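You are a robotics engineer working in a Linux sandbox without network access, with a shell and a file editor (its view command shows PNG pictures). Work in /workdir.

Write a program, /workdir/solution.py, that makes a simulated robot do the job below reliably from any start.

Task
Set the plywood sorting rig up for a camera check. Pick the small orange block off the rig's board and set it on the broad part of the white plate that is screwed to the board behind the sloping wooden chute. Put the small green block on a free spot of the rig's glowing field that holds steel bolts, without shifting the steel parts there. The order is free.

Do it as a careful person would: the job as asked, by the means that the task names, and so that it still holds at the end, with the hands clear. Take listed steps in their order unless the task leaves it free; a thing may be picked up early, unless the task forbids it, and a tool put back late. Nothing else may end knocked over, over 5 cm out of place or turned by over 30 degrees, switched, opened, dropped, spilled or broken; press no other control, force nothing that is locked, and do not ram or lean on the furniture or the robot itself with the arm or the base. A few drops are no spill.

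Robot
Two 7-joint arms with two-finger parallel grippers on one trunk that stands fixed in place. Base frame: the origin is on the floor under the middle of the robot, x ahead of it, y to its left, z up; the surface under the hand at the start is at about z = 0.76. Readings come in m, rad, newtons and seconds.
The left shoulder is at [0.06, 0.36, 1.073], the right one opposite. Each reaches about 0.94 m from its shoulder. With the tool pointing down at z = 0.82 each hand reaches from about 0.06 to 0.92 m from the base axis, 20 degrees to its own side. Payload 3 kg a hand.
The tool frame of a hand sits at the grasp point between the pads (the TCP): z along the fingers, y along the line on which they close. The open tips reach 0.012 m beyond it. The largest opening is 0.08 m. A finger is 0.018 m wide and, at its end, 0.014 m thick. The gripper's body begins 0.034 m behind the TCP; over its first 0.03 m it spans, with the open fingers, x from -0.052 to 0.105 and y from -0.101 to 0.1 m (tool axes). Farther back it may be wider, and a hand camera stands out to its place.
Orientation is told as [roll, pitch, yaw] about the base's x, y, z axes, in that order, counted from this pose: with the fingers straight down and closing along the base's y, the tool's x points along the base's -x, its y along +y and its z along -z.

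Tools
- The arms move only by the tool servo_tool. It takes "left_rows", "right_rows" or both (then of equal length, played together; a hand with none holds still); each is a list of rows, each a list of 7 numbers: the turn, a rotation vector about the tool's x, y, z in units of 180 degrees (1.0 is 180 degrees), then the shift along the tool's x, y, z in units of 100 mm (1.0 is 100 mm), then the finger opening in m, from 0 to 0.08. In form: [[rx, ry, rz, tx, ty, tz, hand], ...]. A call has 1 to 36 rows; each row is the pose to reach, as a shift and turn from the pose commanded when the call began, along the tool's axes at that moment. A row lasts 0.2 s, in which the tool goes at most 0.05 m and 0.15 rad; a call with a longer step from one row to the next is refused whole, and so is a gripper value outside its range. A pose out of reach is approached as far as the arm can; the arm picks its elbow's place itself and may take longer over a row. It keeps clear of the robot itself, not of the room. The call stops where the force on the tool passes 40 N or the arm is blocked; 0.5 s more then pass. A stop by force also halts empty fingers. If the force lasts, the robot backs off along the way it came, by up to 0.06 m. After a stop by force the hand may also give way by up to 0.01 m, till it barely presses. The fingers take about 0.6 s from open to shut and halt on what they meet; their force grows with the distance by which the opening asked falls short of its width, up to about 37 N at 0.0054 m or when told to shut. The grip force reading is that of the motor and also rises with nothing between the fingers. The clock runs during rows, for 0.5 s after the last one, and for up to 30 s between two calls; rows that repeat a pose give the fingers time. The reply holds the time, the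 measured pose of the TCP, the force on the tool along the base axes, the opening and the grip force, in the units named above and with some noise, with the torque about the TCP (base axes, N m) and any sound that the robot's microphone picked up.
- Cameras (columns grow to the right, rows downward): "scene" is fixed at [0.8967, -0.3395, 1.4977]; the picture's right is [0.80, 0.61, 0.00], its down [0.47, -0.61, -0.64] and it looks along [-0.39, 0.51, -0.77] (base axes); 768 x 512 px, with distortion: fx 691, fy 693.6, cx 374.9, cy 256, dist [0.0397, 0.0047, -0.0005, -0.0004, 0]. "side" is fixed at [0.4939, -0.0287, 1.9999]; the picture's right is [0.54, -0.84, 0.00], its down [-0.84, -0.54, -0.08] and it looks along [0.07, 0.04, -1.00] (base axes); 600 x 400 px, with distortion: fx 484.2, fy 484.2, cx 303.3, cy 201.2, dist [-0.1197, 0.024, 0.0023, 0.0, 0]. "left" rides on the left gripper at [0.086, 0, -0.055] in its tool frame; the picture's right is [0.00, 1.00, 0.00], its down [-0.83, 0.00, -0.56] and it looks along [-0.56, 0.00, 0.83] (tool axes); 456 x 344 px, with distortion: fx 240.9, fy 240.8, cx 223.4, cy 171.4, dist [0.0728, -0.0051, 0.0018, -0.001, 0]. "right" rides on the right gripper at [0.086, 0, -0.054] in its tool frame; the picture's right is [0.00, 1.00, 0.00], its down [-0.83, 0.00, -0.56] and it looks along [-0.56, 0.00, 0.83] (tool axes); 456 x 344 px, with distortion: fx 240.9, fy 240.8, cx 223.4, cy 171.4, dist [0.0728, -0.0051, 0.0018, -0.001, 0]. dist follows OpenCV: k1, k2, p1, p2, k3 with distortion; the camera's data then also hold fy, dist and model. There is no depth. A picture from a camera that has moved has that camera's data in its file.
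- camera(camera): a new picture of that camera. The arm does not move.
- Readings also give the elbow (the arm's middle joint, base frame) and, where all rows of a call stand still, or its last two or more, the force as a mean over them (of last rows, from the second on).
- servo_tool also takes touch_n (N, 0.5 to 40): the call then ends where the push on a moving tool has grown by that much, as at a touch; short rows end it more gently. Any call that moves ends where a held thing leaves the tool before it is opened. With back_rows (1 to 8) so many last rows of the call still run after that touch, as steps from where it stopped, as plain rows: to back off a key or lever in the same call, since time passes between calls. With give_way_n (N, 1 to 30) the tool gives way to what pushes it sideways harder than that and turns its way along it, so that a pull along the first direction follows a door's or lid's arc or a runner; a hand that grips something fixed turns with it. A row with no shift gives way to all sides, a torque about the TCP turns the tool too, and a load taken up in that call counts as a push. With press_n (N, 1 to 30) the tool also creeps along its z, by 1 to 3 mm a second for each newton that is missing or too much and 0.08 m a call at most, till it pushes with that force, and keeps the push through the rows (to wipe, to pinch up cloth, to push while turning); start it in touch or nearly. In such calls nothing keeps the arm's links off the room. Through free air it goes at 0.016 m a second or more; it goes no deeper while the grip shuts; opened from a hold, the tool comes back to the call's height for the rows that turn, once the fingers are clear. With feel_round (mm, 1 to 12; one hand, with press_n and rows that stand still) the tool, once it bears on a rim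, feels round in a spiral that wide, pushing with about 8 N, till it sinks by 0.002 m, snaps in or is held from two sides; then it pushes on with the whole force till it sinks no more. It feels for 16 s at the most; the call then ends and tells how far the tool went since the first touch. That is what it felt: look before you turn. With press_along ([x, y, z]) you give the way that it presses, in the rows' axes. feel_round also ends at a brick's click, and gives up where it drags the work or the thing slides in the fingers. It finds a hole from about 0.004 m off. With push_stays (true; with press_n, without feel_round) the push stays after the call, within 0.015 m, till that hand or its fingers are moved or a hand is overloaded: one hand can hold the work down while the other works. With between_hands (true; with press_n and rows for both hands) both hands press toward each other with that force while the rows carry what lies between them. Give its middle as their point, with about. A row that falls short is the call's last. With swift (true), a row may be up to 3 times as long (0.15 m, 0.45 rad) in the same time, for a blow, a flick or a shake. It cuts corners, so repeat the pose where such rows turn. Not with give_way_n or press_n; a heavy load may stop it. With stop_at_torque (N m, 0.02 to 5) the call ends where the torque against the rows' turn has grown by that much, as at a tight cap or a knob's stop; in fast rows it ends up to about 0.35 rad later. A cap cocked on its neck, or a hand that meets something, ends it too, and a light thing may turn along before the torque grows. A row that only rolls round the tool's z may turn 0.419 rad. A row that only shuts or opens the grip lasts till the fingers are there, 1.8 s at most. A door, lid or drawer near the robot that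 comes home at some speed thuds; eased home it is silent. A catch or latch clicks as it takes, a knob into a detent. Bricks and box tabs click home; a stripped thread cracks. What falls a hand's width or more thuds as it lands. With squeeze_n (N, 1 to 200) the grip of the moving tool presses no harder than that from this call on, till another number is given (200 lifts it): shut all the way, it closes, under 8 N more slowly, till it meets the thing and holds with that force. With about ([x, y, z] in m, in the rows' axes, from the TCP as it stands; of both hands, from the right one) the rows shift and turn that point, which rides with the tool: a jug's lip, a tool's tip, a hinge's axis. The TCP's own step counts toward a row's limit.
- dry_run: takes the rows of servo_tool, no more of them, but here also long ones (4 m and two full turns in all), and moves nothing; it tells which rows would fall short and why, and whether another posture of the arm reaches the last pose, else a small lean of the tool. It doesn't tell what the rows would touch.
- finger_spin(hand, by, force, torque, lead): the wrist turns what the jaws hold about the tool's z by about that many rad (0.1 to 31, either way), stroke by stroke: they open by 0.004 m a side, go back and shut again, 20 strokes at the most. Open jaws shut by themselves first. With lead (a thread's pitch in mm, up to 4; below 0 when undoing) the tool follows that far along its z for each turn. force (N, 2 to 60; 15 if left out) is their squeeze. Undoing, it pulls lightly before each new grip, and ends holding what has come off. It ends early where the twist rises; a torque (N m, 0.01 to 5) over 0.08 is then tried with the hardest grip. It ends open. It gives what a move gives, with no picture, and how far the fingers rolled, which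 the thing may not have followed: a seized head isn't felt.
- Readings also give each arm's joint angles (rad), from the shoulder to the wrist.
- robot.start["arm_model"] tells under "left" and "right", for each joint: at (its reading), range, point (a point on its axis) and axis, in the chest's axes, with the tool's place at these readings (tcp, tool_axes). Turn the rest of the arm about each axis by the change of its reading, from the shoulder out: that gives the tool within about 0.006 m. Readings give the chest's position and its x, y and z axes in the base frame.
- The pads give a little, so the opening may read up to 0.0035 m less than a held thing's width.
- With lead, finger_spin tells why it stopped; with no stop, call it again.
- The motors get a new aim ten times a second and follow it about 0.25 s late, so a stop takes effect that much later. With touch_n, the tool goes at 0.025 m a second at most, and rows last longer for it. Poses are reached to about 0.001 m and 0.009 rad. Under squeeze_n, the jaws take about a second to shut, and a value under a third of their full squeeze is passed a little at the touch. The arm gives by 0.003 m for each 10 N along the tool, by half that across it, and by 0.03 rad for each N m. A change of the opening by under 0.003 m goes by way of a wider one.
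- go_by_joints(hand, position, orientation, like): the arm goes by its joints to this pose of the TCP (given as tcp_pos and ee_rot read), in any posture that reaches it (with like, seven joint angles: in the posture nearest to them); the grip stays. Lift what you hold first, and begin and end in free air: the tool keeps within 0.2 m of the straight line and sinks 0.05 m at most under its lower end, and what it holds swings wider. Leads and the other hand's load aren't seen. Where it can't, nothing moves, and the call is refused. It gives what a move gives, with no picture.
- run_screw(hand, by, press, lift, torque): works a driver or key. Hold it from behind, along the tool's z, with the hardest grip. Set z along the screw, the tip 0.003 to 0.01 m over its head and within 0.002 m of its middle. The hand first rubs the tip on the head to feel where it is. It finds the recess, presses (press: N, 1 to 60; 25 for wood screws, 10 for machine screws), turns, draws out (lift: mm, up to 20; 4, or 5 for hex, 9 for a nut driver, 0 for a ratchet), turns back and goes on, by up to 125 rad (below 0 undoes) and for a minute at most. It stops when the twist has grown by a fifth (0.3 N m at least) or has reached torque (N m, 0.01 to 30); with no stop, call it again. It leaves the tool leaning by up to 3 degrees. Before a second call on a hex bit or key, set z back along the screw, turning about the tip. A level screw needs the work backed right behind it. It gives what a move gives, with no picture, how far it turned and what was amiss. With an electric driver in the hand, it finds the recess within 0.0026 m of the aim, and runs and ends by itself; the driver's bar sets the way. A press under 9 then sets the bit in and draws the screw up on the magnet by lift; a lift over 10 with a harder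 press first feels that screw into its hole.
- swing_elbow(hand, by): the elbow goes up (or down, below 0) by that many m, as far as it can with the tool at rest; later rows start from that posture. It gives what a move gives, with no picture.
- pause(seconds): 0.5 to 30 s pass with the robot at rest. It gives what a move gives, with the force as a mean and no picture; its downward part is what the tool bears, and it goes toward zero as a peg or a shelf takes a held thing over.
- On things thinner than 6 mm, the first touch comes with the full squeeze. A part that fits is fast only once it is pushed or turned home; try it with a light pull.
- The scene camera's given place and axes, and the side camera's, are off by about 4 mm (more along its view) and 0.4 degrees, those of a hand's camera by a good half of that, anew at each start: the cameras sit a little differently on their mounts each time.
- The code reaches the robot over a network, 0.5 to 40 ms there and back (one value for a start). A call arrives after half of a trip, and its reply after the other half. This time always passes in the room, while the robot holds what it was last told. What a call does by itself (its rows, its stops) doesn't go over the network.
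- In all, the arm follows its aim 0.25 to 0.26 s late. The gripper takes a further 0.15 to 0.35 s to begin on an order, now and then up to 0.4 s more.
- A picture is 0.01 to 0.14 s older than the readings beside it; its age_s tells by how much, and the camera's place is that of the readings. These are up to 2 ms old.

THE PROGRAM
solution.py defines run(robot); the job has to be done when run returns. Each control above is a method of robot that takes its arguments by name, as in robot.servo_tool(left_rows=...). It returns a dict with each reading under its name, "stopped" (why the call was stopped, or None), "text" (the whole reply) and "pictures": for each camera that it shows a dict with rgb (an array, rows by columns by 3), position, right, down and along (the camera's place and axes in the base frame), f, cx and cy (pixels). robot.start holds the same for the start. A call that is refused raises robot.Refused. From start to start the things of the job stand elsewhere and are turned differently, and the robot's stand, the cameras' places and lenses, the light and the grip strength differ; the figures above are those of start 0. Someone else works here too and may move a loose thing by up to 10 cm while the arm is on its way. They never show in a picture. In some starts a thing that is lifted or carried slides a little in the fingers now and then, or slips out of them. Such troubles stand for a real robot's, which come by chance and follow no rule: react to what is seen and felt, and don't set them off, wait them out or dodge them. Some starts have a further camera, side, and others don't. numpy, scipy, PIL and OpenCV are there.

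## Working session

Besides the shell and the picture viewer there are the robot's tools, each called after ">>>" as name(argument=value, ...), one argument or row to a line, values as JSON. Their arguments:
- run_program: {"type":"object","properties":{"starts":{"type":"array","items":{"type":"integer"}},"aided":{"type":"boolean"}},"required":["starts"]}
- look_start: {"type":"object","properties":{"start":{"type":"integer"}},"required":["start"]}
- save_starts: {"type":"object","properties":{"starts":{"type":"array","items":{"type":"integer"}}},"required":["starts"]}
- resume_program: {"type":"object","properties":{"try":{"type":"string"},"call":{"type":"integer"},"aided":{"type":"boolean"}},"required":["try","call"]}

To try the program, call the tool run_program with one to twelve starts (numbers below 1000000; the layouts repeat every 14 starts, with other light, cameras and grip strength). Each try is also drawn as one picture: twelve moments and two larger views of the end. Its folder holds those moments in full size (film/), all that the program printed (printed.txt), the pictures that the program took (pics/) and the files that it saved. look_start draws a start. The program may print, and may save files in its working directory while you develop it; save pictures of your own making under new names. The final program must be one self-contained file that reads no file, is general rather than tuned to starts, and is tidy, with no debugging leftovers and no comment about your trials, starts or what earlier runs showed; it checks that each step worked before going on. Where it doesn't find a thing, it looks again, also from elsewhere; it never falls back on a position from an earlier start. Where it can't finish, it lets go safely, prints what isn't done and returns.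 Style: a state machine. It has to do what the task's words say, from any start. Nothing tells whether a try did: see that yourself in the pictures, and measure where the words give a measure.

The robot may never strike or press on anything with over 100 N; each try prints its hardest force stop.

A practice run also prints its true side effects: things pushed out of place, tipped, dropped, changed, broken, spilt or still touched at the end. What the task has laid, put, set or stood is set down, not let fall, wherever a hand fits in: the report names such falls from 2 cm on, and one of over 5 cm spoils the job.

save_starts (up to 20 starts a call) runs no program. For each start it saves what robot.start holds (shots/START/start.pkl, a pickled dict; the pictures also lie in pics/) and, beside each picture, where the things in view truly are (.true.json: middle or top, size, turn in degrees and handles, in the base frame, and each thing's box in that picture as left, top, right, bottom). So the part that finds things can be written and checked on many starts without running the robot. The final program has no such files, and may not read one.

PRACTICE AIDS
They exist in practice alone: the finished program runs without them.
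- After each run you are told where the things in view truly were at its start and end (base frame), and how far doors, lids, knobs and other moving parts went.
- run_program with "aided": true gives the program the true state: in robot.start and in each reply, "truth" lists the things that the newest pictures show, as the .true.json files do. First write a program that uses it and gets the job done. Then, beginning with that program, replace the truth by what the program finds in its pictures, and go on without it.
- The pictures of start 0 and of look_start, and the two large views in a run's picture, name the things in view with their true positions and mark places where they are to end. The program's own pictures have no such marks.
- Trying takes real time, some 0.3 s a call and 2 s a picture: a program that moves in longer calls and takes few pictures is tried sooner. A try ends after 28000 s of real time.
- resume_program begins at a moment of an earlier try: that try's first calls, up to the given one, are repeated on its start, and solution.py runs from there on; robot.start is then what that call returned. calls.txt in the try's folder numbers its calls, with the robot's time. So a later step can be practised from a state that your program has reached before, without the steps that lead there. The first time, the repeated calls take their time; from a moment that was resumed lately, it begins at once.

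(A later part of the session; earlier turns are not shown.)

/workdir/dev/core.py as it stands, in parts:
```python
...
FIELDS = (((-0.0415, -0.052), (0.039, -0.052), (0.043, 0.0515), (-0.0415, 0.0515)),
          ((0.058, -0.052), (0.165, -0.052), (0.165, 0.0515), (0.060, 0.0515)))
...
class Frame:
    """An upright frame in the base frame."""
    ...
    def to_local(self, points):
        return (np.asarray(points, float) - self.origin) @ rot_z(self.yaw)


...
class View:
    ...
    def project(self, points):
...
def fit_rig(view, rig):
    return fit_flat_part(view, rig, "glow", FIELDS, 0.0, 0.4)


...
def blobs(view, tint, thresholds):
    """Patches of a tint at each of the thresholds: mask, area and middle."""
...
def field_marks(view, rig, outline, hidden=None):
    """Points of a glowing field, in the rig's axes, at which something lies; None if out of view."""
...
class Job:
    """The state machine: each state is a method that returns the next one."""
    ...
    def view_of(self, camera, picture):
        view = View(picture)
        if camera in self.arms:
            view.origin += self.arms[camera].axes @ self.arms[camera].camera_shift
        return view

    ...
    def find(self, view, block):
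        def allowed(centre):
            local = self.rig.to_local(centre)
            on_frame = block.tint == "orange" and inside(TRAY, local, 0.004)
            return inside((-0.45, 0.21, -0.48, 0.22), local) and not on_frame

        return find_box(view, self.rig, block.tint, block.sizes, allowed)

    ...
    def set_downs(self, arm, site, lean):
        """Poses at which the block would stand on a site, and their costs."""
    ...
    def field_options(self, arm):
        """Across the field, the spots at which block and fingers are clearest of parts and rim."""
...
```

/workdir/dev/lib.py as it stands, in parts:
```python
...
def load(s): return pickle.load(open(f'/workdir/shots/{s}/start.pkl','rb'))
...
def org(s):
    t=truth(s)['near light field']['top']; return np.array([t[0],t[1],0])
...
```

```bash
cd /workdir && grep -v "cpu" runs/004_start0/printed.txt | cut -c1-230 | sed -n 1,110p
```

```text
>> survey None
   [1] 7.5 left n=30 tcp=[0.4498, 0.4003, 1.0408] op=0.0799 F=[0.4, 0.0, -0.5] q=[0.45, -0.64, -0.57, 2.73, -0.44, 0.81, -2.92]  
   [2] 14.0 right n=30 tcp=[0.451, -0.3995, 1.0401] op=0.0801 F=[-0.7, -0.4, -0.2] q=[0.43, -0.62, -0.55, 2.73, -0.42, 0.8, -2.94]  
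   [3] 17.3 left n=12 tcp=[0.6784, 0.1675, 0.9307] op=0.0799 F=[0.4, -0.5, -0.3] q=[0.39, 0.37, -0.04, 2.22, 0.37, -0.06, -3.46]  
   [4] camera {'camera': 'left'} [('small orange', [0.702, -0.068, 0.833], -62.0, 0), ('green test b', [0.62, -0.106, 0.771], 176.0, 0)]
      rig Frame(origin=array([0.73151012, 0.14317062, 0.82      ]), yaw=np.float64(-0.0009097338345094578)) {'red': (array([-0.152, -0.16 , -0.046]), np.float64(0.0)), 'green': (array([-0.136, -0.082, -0.046]), np.float64(0.0))}
>> choose None
>> inspect orange
   [5] 20.7 left n=12 tcp=[0.4516, 0.3985, 1.0393] op=0.0799 F=[-0.3, 0.2, -0.8] q=[0.26, -0.58, -0.38, 2.74, -0.27, 0.75, -3.05]  
   [6] 24.1 right n=14 tcp=[0.6708, -0.0831, 0.9448] op=0.0801 F=[0.2, 0.7, -0.3] q=[0.53, 0.39, -0.08, 2.15, 0.24, 0.0, -3.33]  
   [7] camera {'camera': 'right'} [('small orange', [0.702, -0.068, 0.833], -62.0, 0), ('green test b', [0.62, -0.106, 0.771], 176.0, 0)]
      box [ 0.7028 -0.069   0.8335] 27.1 [0.022 0.022 0.027] False
>> decide orange
   [8] dry: every row is in reach
      plan right plate [ 0.7017 -0.0696  0.8377] [27. 25.] [ 0.0849 -0.1246  0.0247] [27. 25.] plate None rig Frame(origin=array([0.73151012, 0.14317062, 0.82      ]), yaw=np.float64(-0.0009097338345094578))
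>> approach orange
   [9] 26.6 right n=4 tcp=[0.7016, -0.0696, 0.8974] op=0.0699 F=[-0.3, -0.8, -0.3] q=[0.5, 0.55, -0.07, 1.92, 0.19, 0.23, -3.34]  
   [10] camera {'camera': 'right'} [('small orange', [0.702, -0.068, 0.833], -62.0, 0), ('green test b', [0.62, -0.106, 0.771], 176.0, 0)]
      box [ 0.7026 -0.0685  0.8335] 27.2 [0.022 0.022 0.027] False
>> grasp orange
   [11] 28.0 right n=4 tcp=[0.7018, -0.0685, 0.8724] op=0.046 F=[0.3, -0.4, 1.0] q=[0.48, 0.6, -0.04, 1.92, 0.19, 0.19, -3.34]  
   [12] 30.7 right n=11 tcp=[0.702, -0.0695, 0.8379] op=0.046 F=[-0.8, -0.7, 0.4] q=[0.45, 0.68, -0.01, 1.9, 0.14, 0.13, -3.31]  
   [13] camera {'camera': 'right'} [('small orange', [0.702, -0.068, 0.833], -62.0, 0), ('green test b', [0.62, -0.106, 0.771], 176.0, 0)]
   [14] 32.4 right n=3 tcp=[0.7015, -0.0692, 0.838] op=0.0217 F=[-0.6, -0.5, 0.8] q=[0.46, 0.67, -0.02, 1.9, 0.14, 0.13, -3.3]  
   [15] 33.9 right n=5 tcp=[0.7025, -0.069, 0.8673] op=0.0217 F=[0.0, 0.1, -0.7] q=[0.44, 0.61, -0.0, 1.91, 0.13, 0.18, -3.3]  
>> carry orange
   [16] 36.2 right n=9 tcp=[0.7838, 0.0025, 0.894] op=0.0217 F=[0.0, 0.5, 0.2] q=[0.49, 0.85, -0.04, 1.4, 0.05, 0.47, -3.18]  
>> aim orange
   [17] camera {'camera': 'right'} [('small orange', [0.785, 0.003, 0.89], -63.0, 0), ('green test b', [0.62, -0.106, 0.771], 176.0, 0)]
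   [18] 37.6 right n=4 tcp=[0.816, 0.0197, 0.8745] op=0.0217 F=[-0.8, -0.8, 0.1] q=[0.48, 1.02, -0.03, 1.13, 0.04, 0.55, -3.16]  
      plan right plate [ 0.7014 -0.069   0.8377] [27. 25.] [ 0.0844 -0.1238  0.0247] [27. 25.] plate Frame(origin=array([0.73078916, 0.14377015, 0.82      ]), yaw=np.float64(0.000995950723138577)) rig Frame(origin=array([0.7315101
>> set_down orange
   [19] 41.7 right n=21 tcp=[0.8162, 0.0194, 0.8448] op=0.0217 F=[-0.6, -0.5, 0.2] q=[0.5, 1.08, -0.06, 1.11, 0.08, 0.52, -3.18] stopped in row 18 (right hand): the force on the tool changed by as much as was asked; the commanded 
   [20] 42.9 right n=3 tcp=[0.8166, 0.0184, 0.8448] op=0.0285 F=[0.0, 0.0, 0.4] q=[0.5, 1.08, -0.06, 1.11, 0.08, 0.52, -3.18]  
   [21] 44.4 right n=5 tcp=[0.816, 0.0193, 0.8845] op=0.0285 F=[-0.3, -0.2, -0.2] q=[0.5, 1.0, -0.05, 1.14, 0.06, 0.56, -3.17]  
>> check orange
   [22] 45.9 right n=5 tcp=[0.7993, 0.01, 0.9483] op=0.0795 F=[0.4, 0.2, -0.1] q=[0.49, 0.79, -0.03, 1.44, 0.05, 0.31, -3.18]  
   [23] camera {'camera': 'right'} [('small orange', [0.817, 0.02, 0.84], -63.0, 0), ('green test b', [0.62, -0.106, 0.771], 176.0, 0)]
check: the orange block is not where it was expected
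>> recover orange
>> choose orange
>> search orange
   [24] 50.1 right n=18 tcp=[0.4476, -0.3985, 1.0407] op=0.0795 F=[-0.1, -0.4, -0.4] q=[0.25, -0.59, -0.37, 2.75, -0.27, 0.77, -3.05]  
   [25] camera {'camera': 'scene'} [('small orange', [0.817, 0.02, 0.84], -63.0, 0), ('green test b', [0.62, -0.106, 0.771], 176.0, 0)]
      box [0.8053 0.0155 0.8405] 21.0 [0.022 0.022 0.027] False
>> inspect orange
   [26] 54.3 right n=17 tcp=[0.7897, 0.0061, 0.9484] op=0.0795 F=[0.3, -0.1, 0.1] q=[0.52, 0.76, -0.06, 1.49, 0.08, 0.3, -3.19]  
   [27] camera {'camera': 'right'} [('small orange', [0.817, 0.02, 0.84], -63.0, 0), ('green test b', [0.62, -0.106, 0.771], 176.0, 0)]
      box [0.8185 0.0195 0.8405] 26.9 [0.022 0.022 0.027] False
>> decide orange
   [28] dry: every row is in reach
      plan right plate [0.8174 0.019  0.8447] [27. 25.] [ 0.0844 -0.1238  0.0247] [27. 25.] plate Frame(origin=array([0.73078916, 0.14377015, 0.82      ]), yaw=np.float64(0.000995950723138577)) rig Frame(origin=array([0.73151012, 
>> approach orange
   [29] 56.6 right n=4 tcp=[0.8183, 0.017, 0.9033] op=0.0696 F=[-0.5, 0.4, -0.1] q=[0.49, 0.98, -0.04, 1.13, 0.06, 0.59, -3.18]  
   [30] camera {'camera': 'right'} [('small orange', [0.817, 0.02, 0.84], -63.0, 0), ('green test b', [0.62, -0.106, 0.771], 176.0, 0)]
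      box [0.8148 0.0184 0.838 ] 26.0 [0.027 0.022 0.022] False
>> grasp orange
   [31] 58.3 right n=5 tcp=[0.8127, 0.0186, 0.8815] op=0.0458 F=[0.9, -0.6, 0.5] q=[0.49, 1.0, -0.04, 1.16, 0.06, 0.55, -3.17]  
   [32] 61.2 right n=12 tcp=[0.8126, 0.0171, 0.8436] op=0.0458 F=[0.0, 0.5, -0.3] q=[0.48, 1.06, -0.03, 1.14, 0.04, 0.5, -3.17]  
   [33] camera {'camera': 'right'} [('small orange', [0.817, 0.02, 0.84], -63.0, 0), ('green test b', [0.62, -0.106, 0.771], 176.0, 0)]
   [34] 62.8 right n=3 tcp=[0.8126, 0.0171, 0.8438] op=0.0216 F=[1.3, -1.1, -0.4] q=[0.48, 1.06, -0.03, 1.14, 0.04, 0.5, -3.17]  
   [35] 64.4 right n=5 tcp=[0.8134, 0.0184, 0.8753] op=0.0216 F=[-0.5, -0.2, 0.4] q=[0.5, 1.01, -0.05, 1.16, 0.07, 0.54, -3.18]  
>> carry orange
   [36] 65.7 right n=4 tcp=[0.7852, 0.0037, 0.8929] op=0.0216 F=[0.4, 0.1, -0.3] q=[0.5, 0.85, -0.04, 1.39, 0.06, 0.46, -3.18]  
>> aim orange
   [37] camera {'camera': 'right'} [('small orange', [0.79, 0.006, 0.89], -63.0, 0), ('green test b', [0.62, -0.106, 0.771], 176.0, 0)]
   [38] 67.1 right n=4 tcp=[0.8157, 0.0186, 0.876] op=0.0216 F=[0.2, 0.2, 0.8] q=[0.48, 1.01, -0.03, 1.15, 0.05, 0.54, -3.17]  
      plan right plate [0.8137 0.0178 0.8447] [27. 25.] [ 0.0844 -0.1242  0.0247] [27. 25.] plate Frame(origin=array([0.73084264, 0.14346575, 0.82      ]), yaw=np.float64(0.00046912187800824507)) rig Frame(origin=array([0.73151012
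>> set_down orange
   [39] 71.5 right n=22 tcp=[0.8155, 0.019, 0.8438] op=0.0216 F=[0.3, 0.7, 0.1] q=[0.49, 1.08, -0.04, 1.11, 0.04, 0.51, -3.15] stopped in row 19 (right hand): the force on the tool changed by as much as was asked; the commanded po
   [40] 72.6 right n=3 tcp=[0.8155, 0.0189, 0.8438] op=0.0285 F=[-0.1, -0.7, 0.3] q=[0.48, 1.08, -0.02, 1.11, 0.04, 0.52, -3.17]  
   [41] 74.1 right n=5 tcp=[0.8152, 0.0188, 0.8843] op=0.0285 F=[0.5, -0.1, -0.1] q=[0.48, 1.0, -0.02, 1.14, 0.03, 0.56, -3.16]  
>> check orange
   [42] 75.7 right n=5 tcp=[0.7978, 0.0098, 0.9481] op=0.08 F=[-0.2, 0.3, -0.2] q=[0.47, 0.78, -0.01, 1.44, 0.01, 0.32, -3.14]  
   [43] camera {'camera': 'right'} [('small orange', [0.82, 0.021, 0.84], -63.0, 0), ('green test b', [0.62, -0.106, 0.771], 176.0, 0)]
      box [0.8214 0.0209 0.8405] 26.3 [0.022 0.022 0.027] True
>> choose orange
>> inspect green
   [44] 79.9 right n=18 tcp=[0.4487, -0.4004, 1.0392] op=0.08 F=[0.5, -0.7, -0.2] q=[0.21, -0.58, -0.34, 2.75, -0.23, 0.75, -3.08]  
   [45] 84.1 left n=17 tcp=[0.5921, -0.0995, 0.8992] op=0.0799 F=[0.3, -0.3, 0.5] q=[0.66, 0.55, 0.02, 2.01, -0.19, -0.02, -2.97]  
   [46] camera {'camera': 'left'} [('small orange', [0.82, 0.021, 0.84], -63.0, 0), ('green test b', [0.62, -0.106, 0.771], 176.0, 0)]
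      box [ 0.6206 -0.106   0.771 ] 85.0 [0.022 0.022 0.022] False
>> decide green
   [47] dry: every row is in reach
      plan left table [ 0.6198 -0.1059  0.777 ] [-5. 16.] [-0.2408 -0.2397 -0.043 ] [-23.  16.] plate Frame(origin=array([0.73084264, 0.14346575, 0.82      ]), yaw=np.float64(0.00046912187800824507)) rig Frame(origin=array([0.7315
>> approach green
   [48] 88.8 left n=9 tcp=[0.619, -0.1041, 0.8364] op=0.0701 F=[-0.1, -1.0, 0.0] q=[0.94, 0.77, -0.26, 1.65, 0.0, 0.52, -2.47]  
   [49] camera {'camera': 'left'} [('small orange', [0.82, 0.021, 0.84], -63.0, 0), ('green test b', [0.62, -0.106, 0.771], 176.0, 0)]
      box [ 0.616  -0.1052  0.771 ] 86.9 [0.022 0.022 0.022] False
>> grasp green
   [50] 90.3 left n=5 tcp=[0.6159, -0.1067, 0.8126] op=0.046 F=[0.3, -0.8, 0.2] q=[0.95, 0.82, -0.27, 1.65, 0.04, 0.47, -2.48]  
   [51] 93.0 left n=11 tcp=[0.616, -0.1046, 0.7772] op=0.046 F=[0.6, 1.4, 0.0] q=[0.94, 0.89, -0.25, 1.62, 0.03, 0.44, -2.46]  
   [52] camera {'camera': 'left'} [('small orange', [0.82, 0.021, 0.84], -63.0, 0), ('green test b', [0.62, -0.106, 0.771], 176.0, 0)]
   [53] 94.7 left n=3 tcp=[0.6155, -0.105, 0.7773] op=0.0212 F=[0.0, -1.1, -0.3] q=[0.94, 0.89, -0.25, 1.62, 0.03, 0.44, -2.46]  
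   [54] 96.2 left n=5 tcp=[0.615, -0.1048, 0.8075] op=0.0212 F=[-0.1, 0.2, 0.3] q=[0.94, 0.82, -0.25, 1.65, 0.02, 0.47, -2.46]  
>> carry green
   [55] 98.5 left n=9 tcp=[0.4575, -0.0844, 0.8118] op=0.0212 F=[0.0, -0.4, 0.2] q=[1.07, 0.53, -0.22, 2.21, -0.12, 0.17, -2.53]  
>> aim green
   [56] camera {'camera': 'left'} [('small orange', [0.82, 0.021, 0.84], -63.0, 0), ('green test b', [0.462, -0.086, 0.806], 157.0, 0)]
   [57] 99.9 left n=4 tcp=[0.4912, -0.0946, 0.8064] op=0.0212 F=[0.2, -0.1, 0.1] q=[1.01, 0.6, -0.19, 2.09, -0.06, 0.21, -2.63]  
      plan left table [ 0.6151 -0.1051  0.777 ] [-5. 16.] [-0.2408 -0.2397 -0.043 ] [-23.  16.] plate Frame(origin=array([0.73084264, 0.14346575, 0.82      ]), yaw=np.float64(0.00046912187800824507)) rig Frame(origin=array([0.7315
>> set_down green
   [58] 104.0 left n=21 tcp=[0.4895, -0.0965, 0.7773] op=0.0212 F=[0.8, 0.2, 0.4] q=[1.01, 0.67, -0.18, 2.06, -0.07, 0.17, -2.6] stopped in row 18 (left hand): the force on the tool changed by as much as was asked; the commanded p
   [59] 105.5 left n=3 tcp=[0.4895, -0.0965, 0.7772] op=0.0297 F=[0.0, -0.1, -0.3] q=[1.01, 0.67, -0.18, 2.06, -0.07, 0.17, -2.6]  
   [60] 107.0 left n=5 tcp=[0.4901, -0.0968, 0.817] op=0.0297 F=[-0.2, 0.1, 0.0] q=[1.01, 0.57, -0.19, 2.09, -0.09, 0.23, -2.6]  
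>> check green
   [61] 109.2 left n=8 tcp=[0.4773, -0.0824, 0.902] op=0.0798 F=[0.6, -0.4, 0.3] q=[0.84, 0.36, -0.09, 2.35, -0.33, -0.18, -2.84]  
   [62] camera {'camera': 'left'} [('small orange', [0.82, 0.021, 0.84], -63.0, 0), ('green test b', [0.494, -0.099, 0.771], 157.0, 0)]
      box [ 0.4951 -0.0987  0.771 ] 66.2 [0.022 0.022 0.022] False
>> choose green
```

```bash
cd /workdir && ls runs/004_start0 runs/004_start0/pics | head -40; cat > dev/rl.py <<'E'
from lib import *
import core as C
class R: Refused=RuntimeError
class Run:
    def __init__(s,d):
        s.d=d; s.log=pickle.load(open(glob.glob(f'/workdir/runs/{d}*/**/log.pkl',recursive=True)[0],'rb'))
        r=R(); r.start=s.log[0][2]; s.job=C.Job(r); s.n=int(glob.glob(f'/workdir/runs/{d}*')[0].split('start')[-1]); s.o=org(s.n%14)+[0,0,.82]
        s.rig=s.job.rig=C.Frame(s.o,0.)
    def at(s,i):
        for a in s.job.arms.values():
            a.reading=s.log[0][2]
            for n,k,r,_ in s.log[1:i]:
                if n=='servo_tool':
                    a.reading=r
                    if a.name+'_rows' in k: a.grip=k[a.name+'_rows'][-1][6]
        n,k,r,st=s.log[i]; s.job.arm=s.job.arms[st[2]]
        s.T={t['name']:t for t in r.get('truth',[])}
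        return s.job.view_of(k['camera'],r['pictures'][k['camera']])
    def cams(s): return [i for i,l in enumerate(s.log) if l[0]=='camera']
def sheet(ims,cols,labels=None,k=1.0,out='/tmp/o.png'):
    ims=[Image.fromarray(np.clip(i,0,255).astype(np.uint8)) if not isinstance(i,Image.Image) else i for i in ims]
    w=int(max(i.width for i in ims)*k);h=int(max(i.height for i in ims)*k)
    W=Image.new('RGB',(w*cols,h*-(-len(ims)//cols))); d=ImageDraw.Draw(W)
    for n,i in enumerate(ims):
        W.paste(i.resize((int(i.width*k),int(i.height*k)),Image.BICUBIC),(w*(n%cols),h*(n//cols)))
        if labels: d.text((w*(n%cols)+2,h*(n//cols)),str(labels[n]),fill='cyan')
    W.save(out)
if __name__=='__main__':
    import sys
    r=Run(sys.argv[1]); I=[int(a) for a in sys.argv[2:]] or r.cams()
    sheet([r.at(i).rgb for i in I],3,[(i,r.log[i][3]) for i in I])
E
cd dev && python3 rl.py 004 4 7 10 13 17 23 30 46 49
```

```text
runs/004_start0:
calls.txt
film
film.png
log.pkl
pics
printed.txt
solution.py

runs/004_start0/pics:
000_left.json
000_left.png
000_right.json
000_right.png
000_scene.json
000_scene.png
000_side.json
000_side.png
006_left.json
006_left.png
010_right.json
010_right.png
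014_right.json
014_right.png
017_right.json
017_right.png
022_right.json
022_right.png
030_right.json
030_right.png
033_scene.json
033_scene.png
035_right.json
035_right.png
039_right.json
039_right.png
043_right.json
043_right.png
047_right.json
047_right.png
```

View /tmp/o.png

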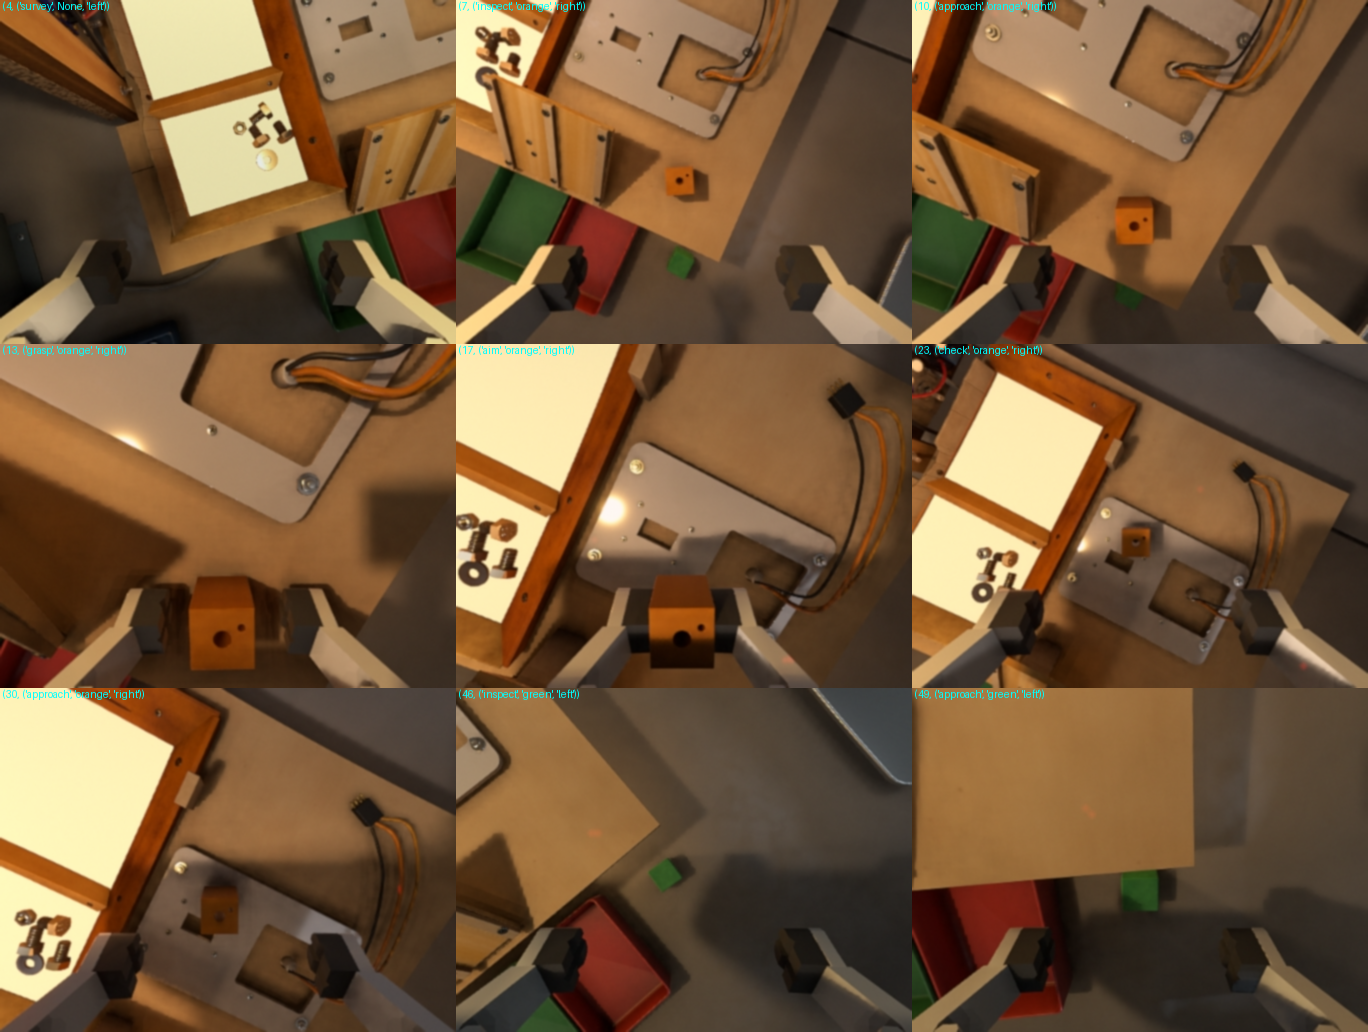

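```bash
cd /workdir/dev && cat > t_t.py <<'E'
from rl import *
r=Run('004'); ims=[]
for i in (7,10,17,23,27,30,43):
    v=r.at(i); c=v.project(r.T['small orange block']['centre']).astype(int); R=50
    sl=(slice(max(c[1]-R,0),c[1]+R),slice(c[0]-R,c[0]+R))
    rr,g,b=cv2.split(v.rgb)
    ov=lambda a,b:(a-b)/(a+b+8)
    cm=lambda t:cv2.applyColorMap((t.clip(0,1)*255).astype(np.uint8),cv2.COLORMAP_TURBO)[...,::-1][sl]
    ims+=[v.rgb[sl],cm(v.tints['orange']),cm(ov(rr,g)*2),cm(ov(g,b)),cm(ov(rr,b))]
    print(i,v.rgb[c[1]+3,c[0]-6].round(),v.tints['orange'][c[1]+3,c[0]-6].round(2))
sheet(ims,10,k=1.6)
v=r.at(4); m=C.field_marks(v,C.fit_rig(v,r.rig),C.FIELDS[0]); print(len(m),m.min(0),m.max(0))
E
python3 t_t.py
```

```text
7 [181.  89.  11.] 0.66
10 [185.  91.  13.] 0.67
17 [171.  84.  14.] 0.66
23 [81. 38.  4.] 0.67
27 [168.  84.  15.] 0.64
30 [76. 36.  4.] 0.67
43 [89. 43.  4.] 0.67
945 [-0.0235 -0.049   0.    ] [ 0.0315 -0.005   0.    ]
```

View /tmp/o.png

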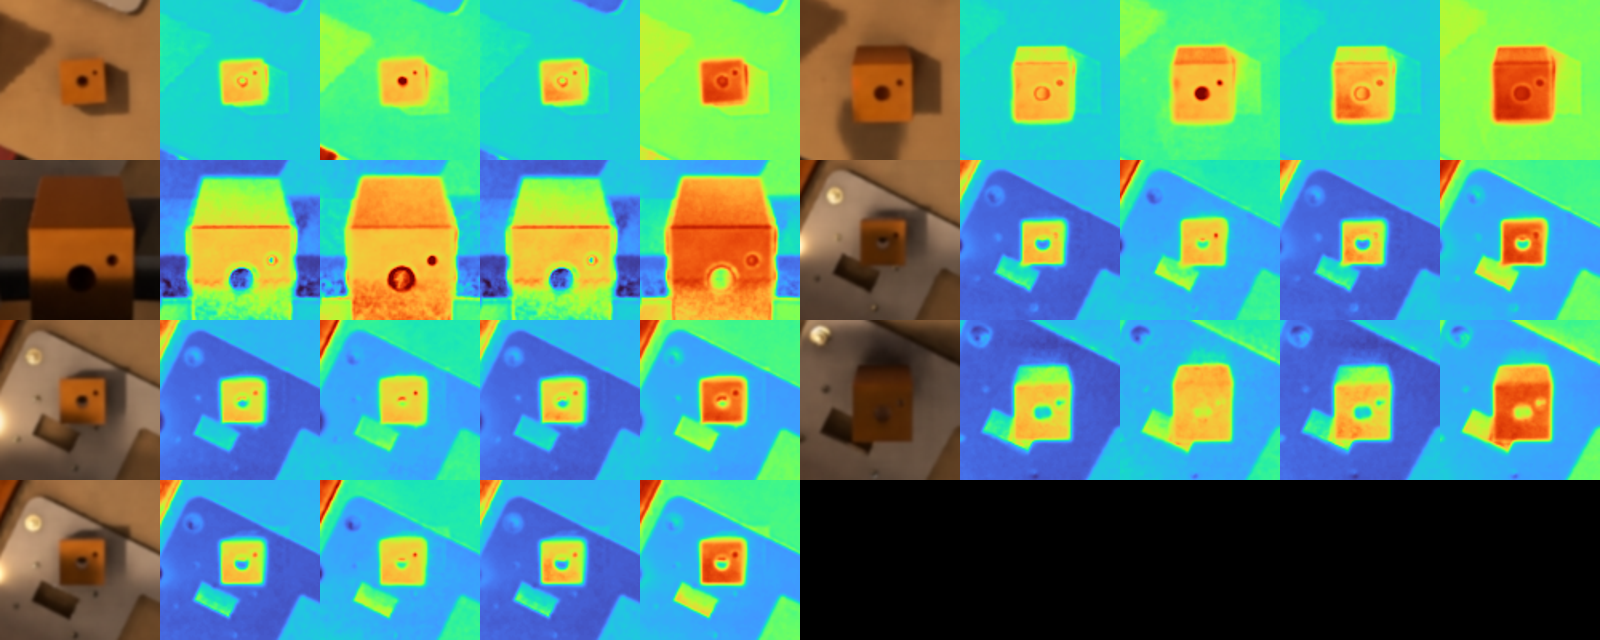

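```bash
cd /workdir/dev && sed -n '/^def find_box/,/^def field_marks/p' core.py | head -12; cat > t_t.py <<'E'
from rl import *
r=Run('004')
v=r.at(4); rig=C.fit_rig(v,r.rig); print([None if m is None else len(m) for m in [C.field_marks(v,rig,f) for f in C.FIELDS]])
j=r.job; j.rig=rig; j.field=C.FIELDS[0]; j.marks=C.field_marks(v,rig,C.FIELDS[0]); j.block=j.blocks[1]
print([(j.rig.to_local(o[0]).round(3).tolist(),round(o[1],2),round(float(o[2]),2)) for o in j.field_options(j.arms['left'])][:12])
print(j.set_downs(j.arms['left'],'field',.35)[1].min())
v=r.at(23); fb=C.fit_box
def f(*a):
    x=fb(*a); print(a[2].sum(),a[3].round(3),a[4],round(x[0],2),x[1].centre.round(4),np.degrees(x[1].yaw)); return x
C.fit_box=f; print(j.find(v,j.blocks[0]))
c=v.project(r.T['small orange block']['centre'])
print([(a,m.round()) for _,a,m in C.blobs(v,'orange',(.62,.53,.44)) if np.linalg.norm(m-c)<30])
E
python3 t_t.py
```

```text
def find_box(view, rig, tint, sizes, allowed):
    """The best fitting box of a tint and one of the sizes whose middle is allowed, or None."""
    thresholds, step = {"orange": ((0.62, 0.53, 0.44), 0.13), "green": ((0.17, 0.1, 0.03), 0.08),
                        "red": ((0.3, 0.2), 0.12)}[tint]
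    best, tried = (0.62, None), []
    for mask, area, middle in blobs(view, tint, thresholds):
        if any(np.linalg.norm(middle - other) < 1.5 and 0.8 < area / known < 1.25
               for other, known in tried):
            continue
        tried.append((middle, area))
        for size, level in itertools.product(sizes, (PLATE_HEIGHT, 0.0, -BOARD_HEIGHT)):
            floor = rig.origin[2] + level
[945, 0]
[([-0.022, 0.022, 0.0], np.float64(-0.61), 3.47), ([-0.016, 0.022, 0.0], np.float64(-0.61), 1.41), ([-0.011, 0.021, 0.0], np.float64(-0.61), 1.39), ([-0.006, 0.021, 0.0], np.float64(-0.61), 1.39), ([-0.001, 0.019, 0.0], np.float64(-0.61), 1.06), ([0.004, 0.021, 0.0], np.float64(-0.61), 1.13), ([0.009, 0.019, 0.0], np.float64(-0.61), 1.23), ([0.013, 0.022, 0.0], np.float64(-0.61), 2.84), ([0.019, 0.027, 0.0], np.float64(-0.61), 5.57), ([-0.021, 0.024, 0.0], np.float64(-0.53), 2.71), ([-0.017, 0.021, 0.0], np.float64(-0.53), 1.48), ([-0.011, 0.021, 0.0], np.float64(-0.53), 1.55)]
2.5099214141774824
527 [0.816 0.019 0.84 ] (0.022, 0.022, 0.027) 0.58 [0.8177 0.019  0.8405] 26.864346468558207
527 [0.816 0.019 0.838] (0.027, 0.022, 0.022) 0.59 [0.8143 0.0176 0.838 ] 25.323233658627977
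1578 [0.7   0.016 0.833] (0.022, 0.022, 0.027) 0.39 [0.6999 0.0164 0.8335] 45.0
1578 [0.698 0.016 0.831] (0.027, 0.022, 0.022) 0.38 [0.695  0.0159 0.831 ] 48.13468200529066
None
[(np.int32(334), array([221., 200.])), (np.int32(527), array([223., 199.])), (np.int32(632), array([223., 198.]))]
```

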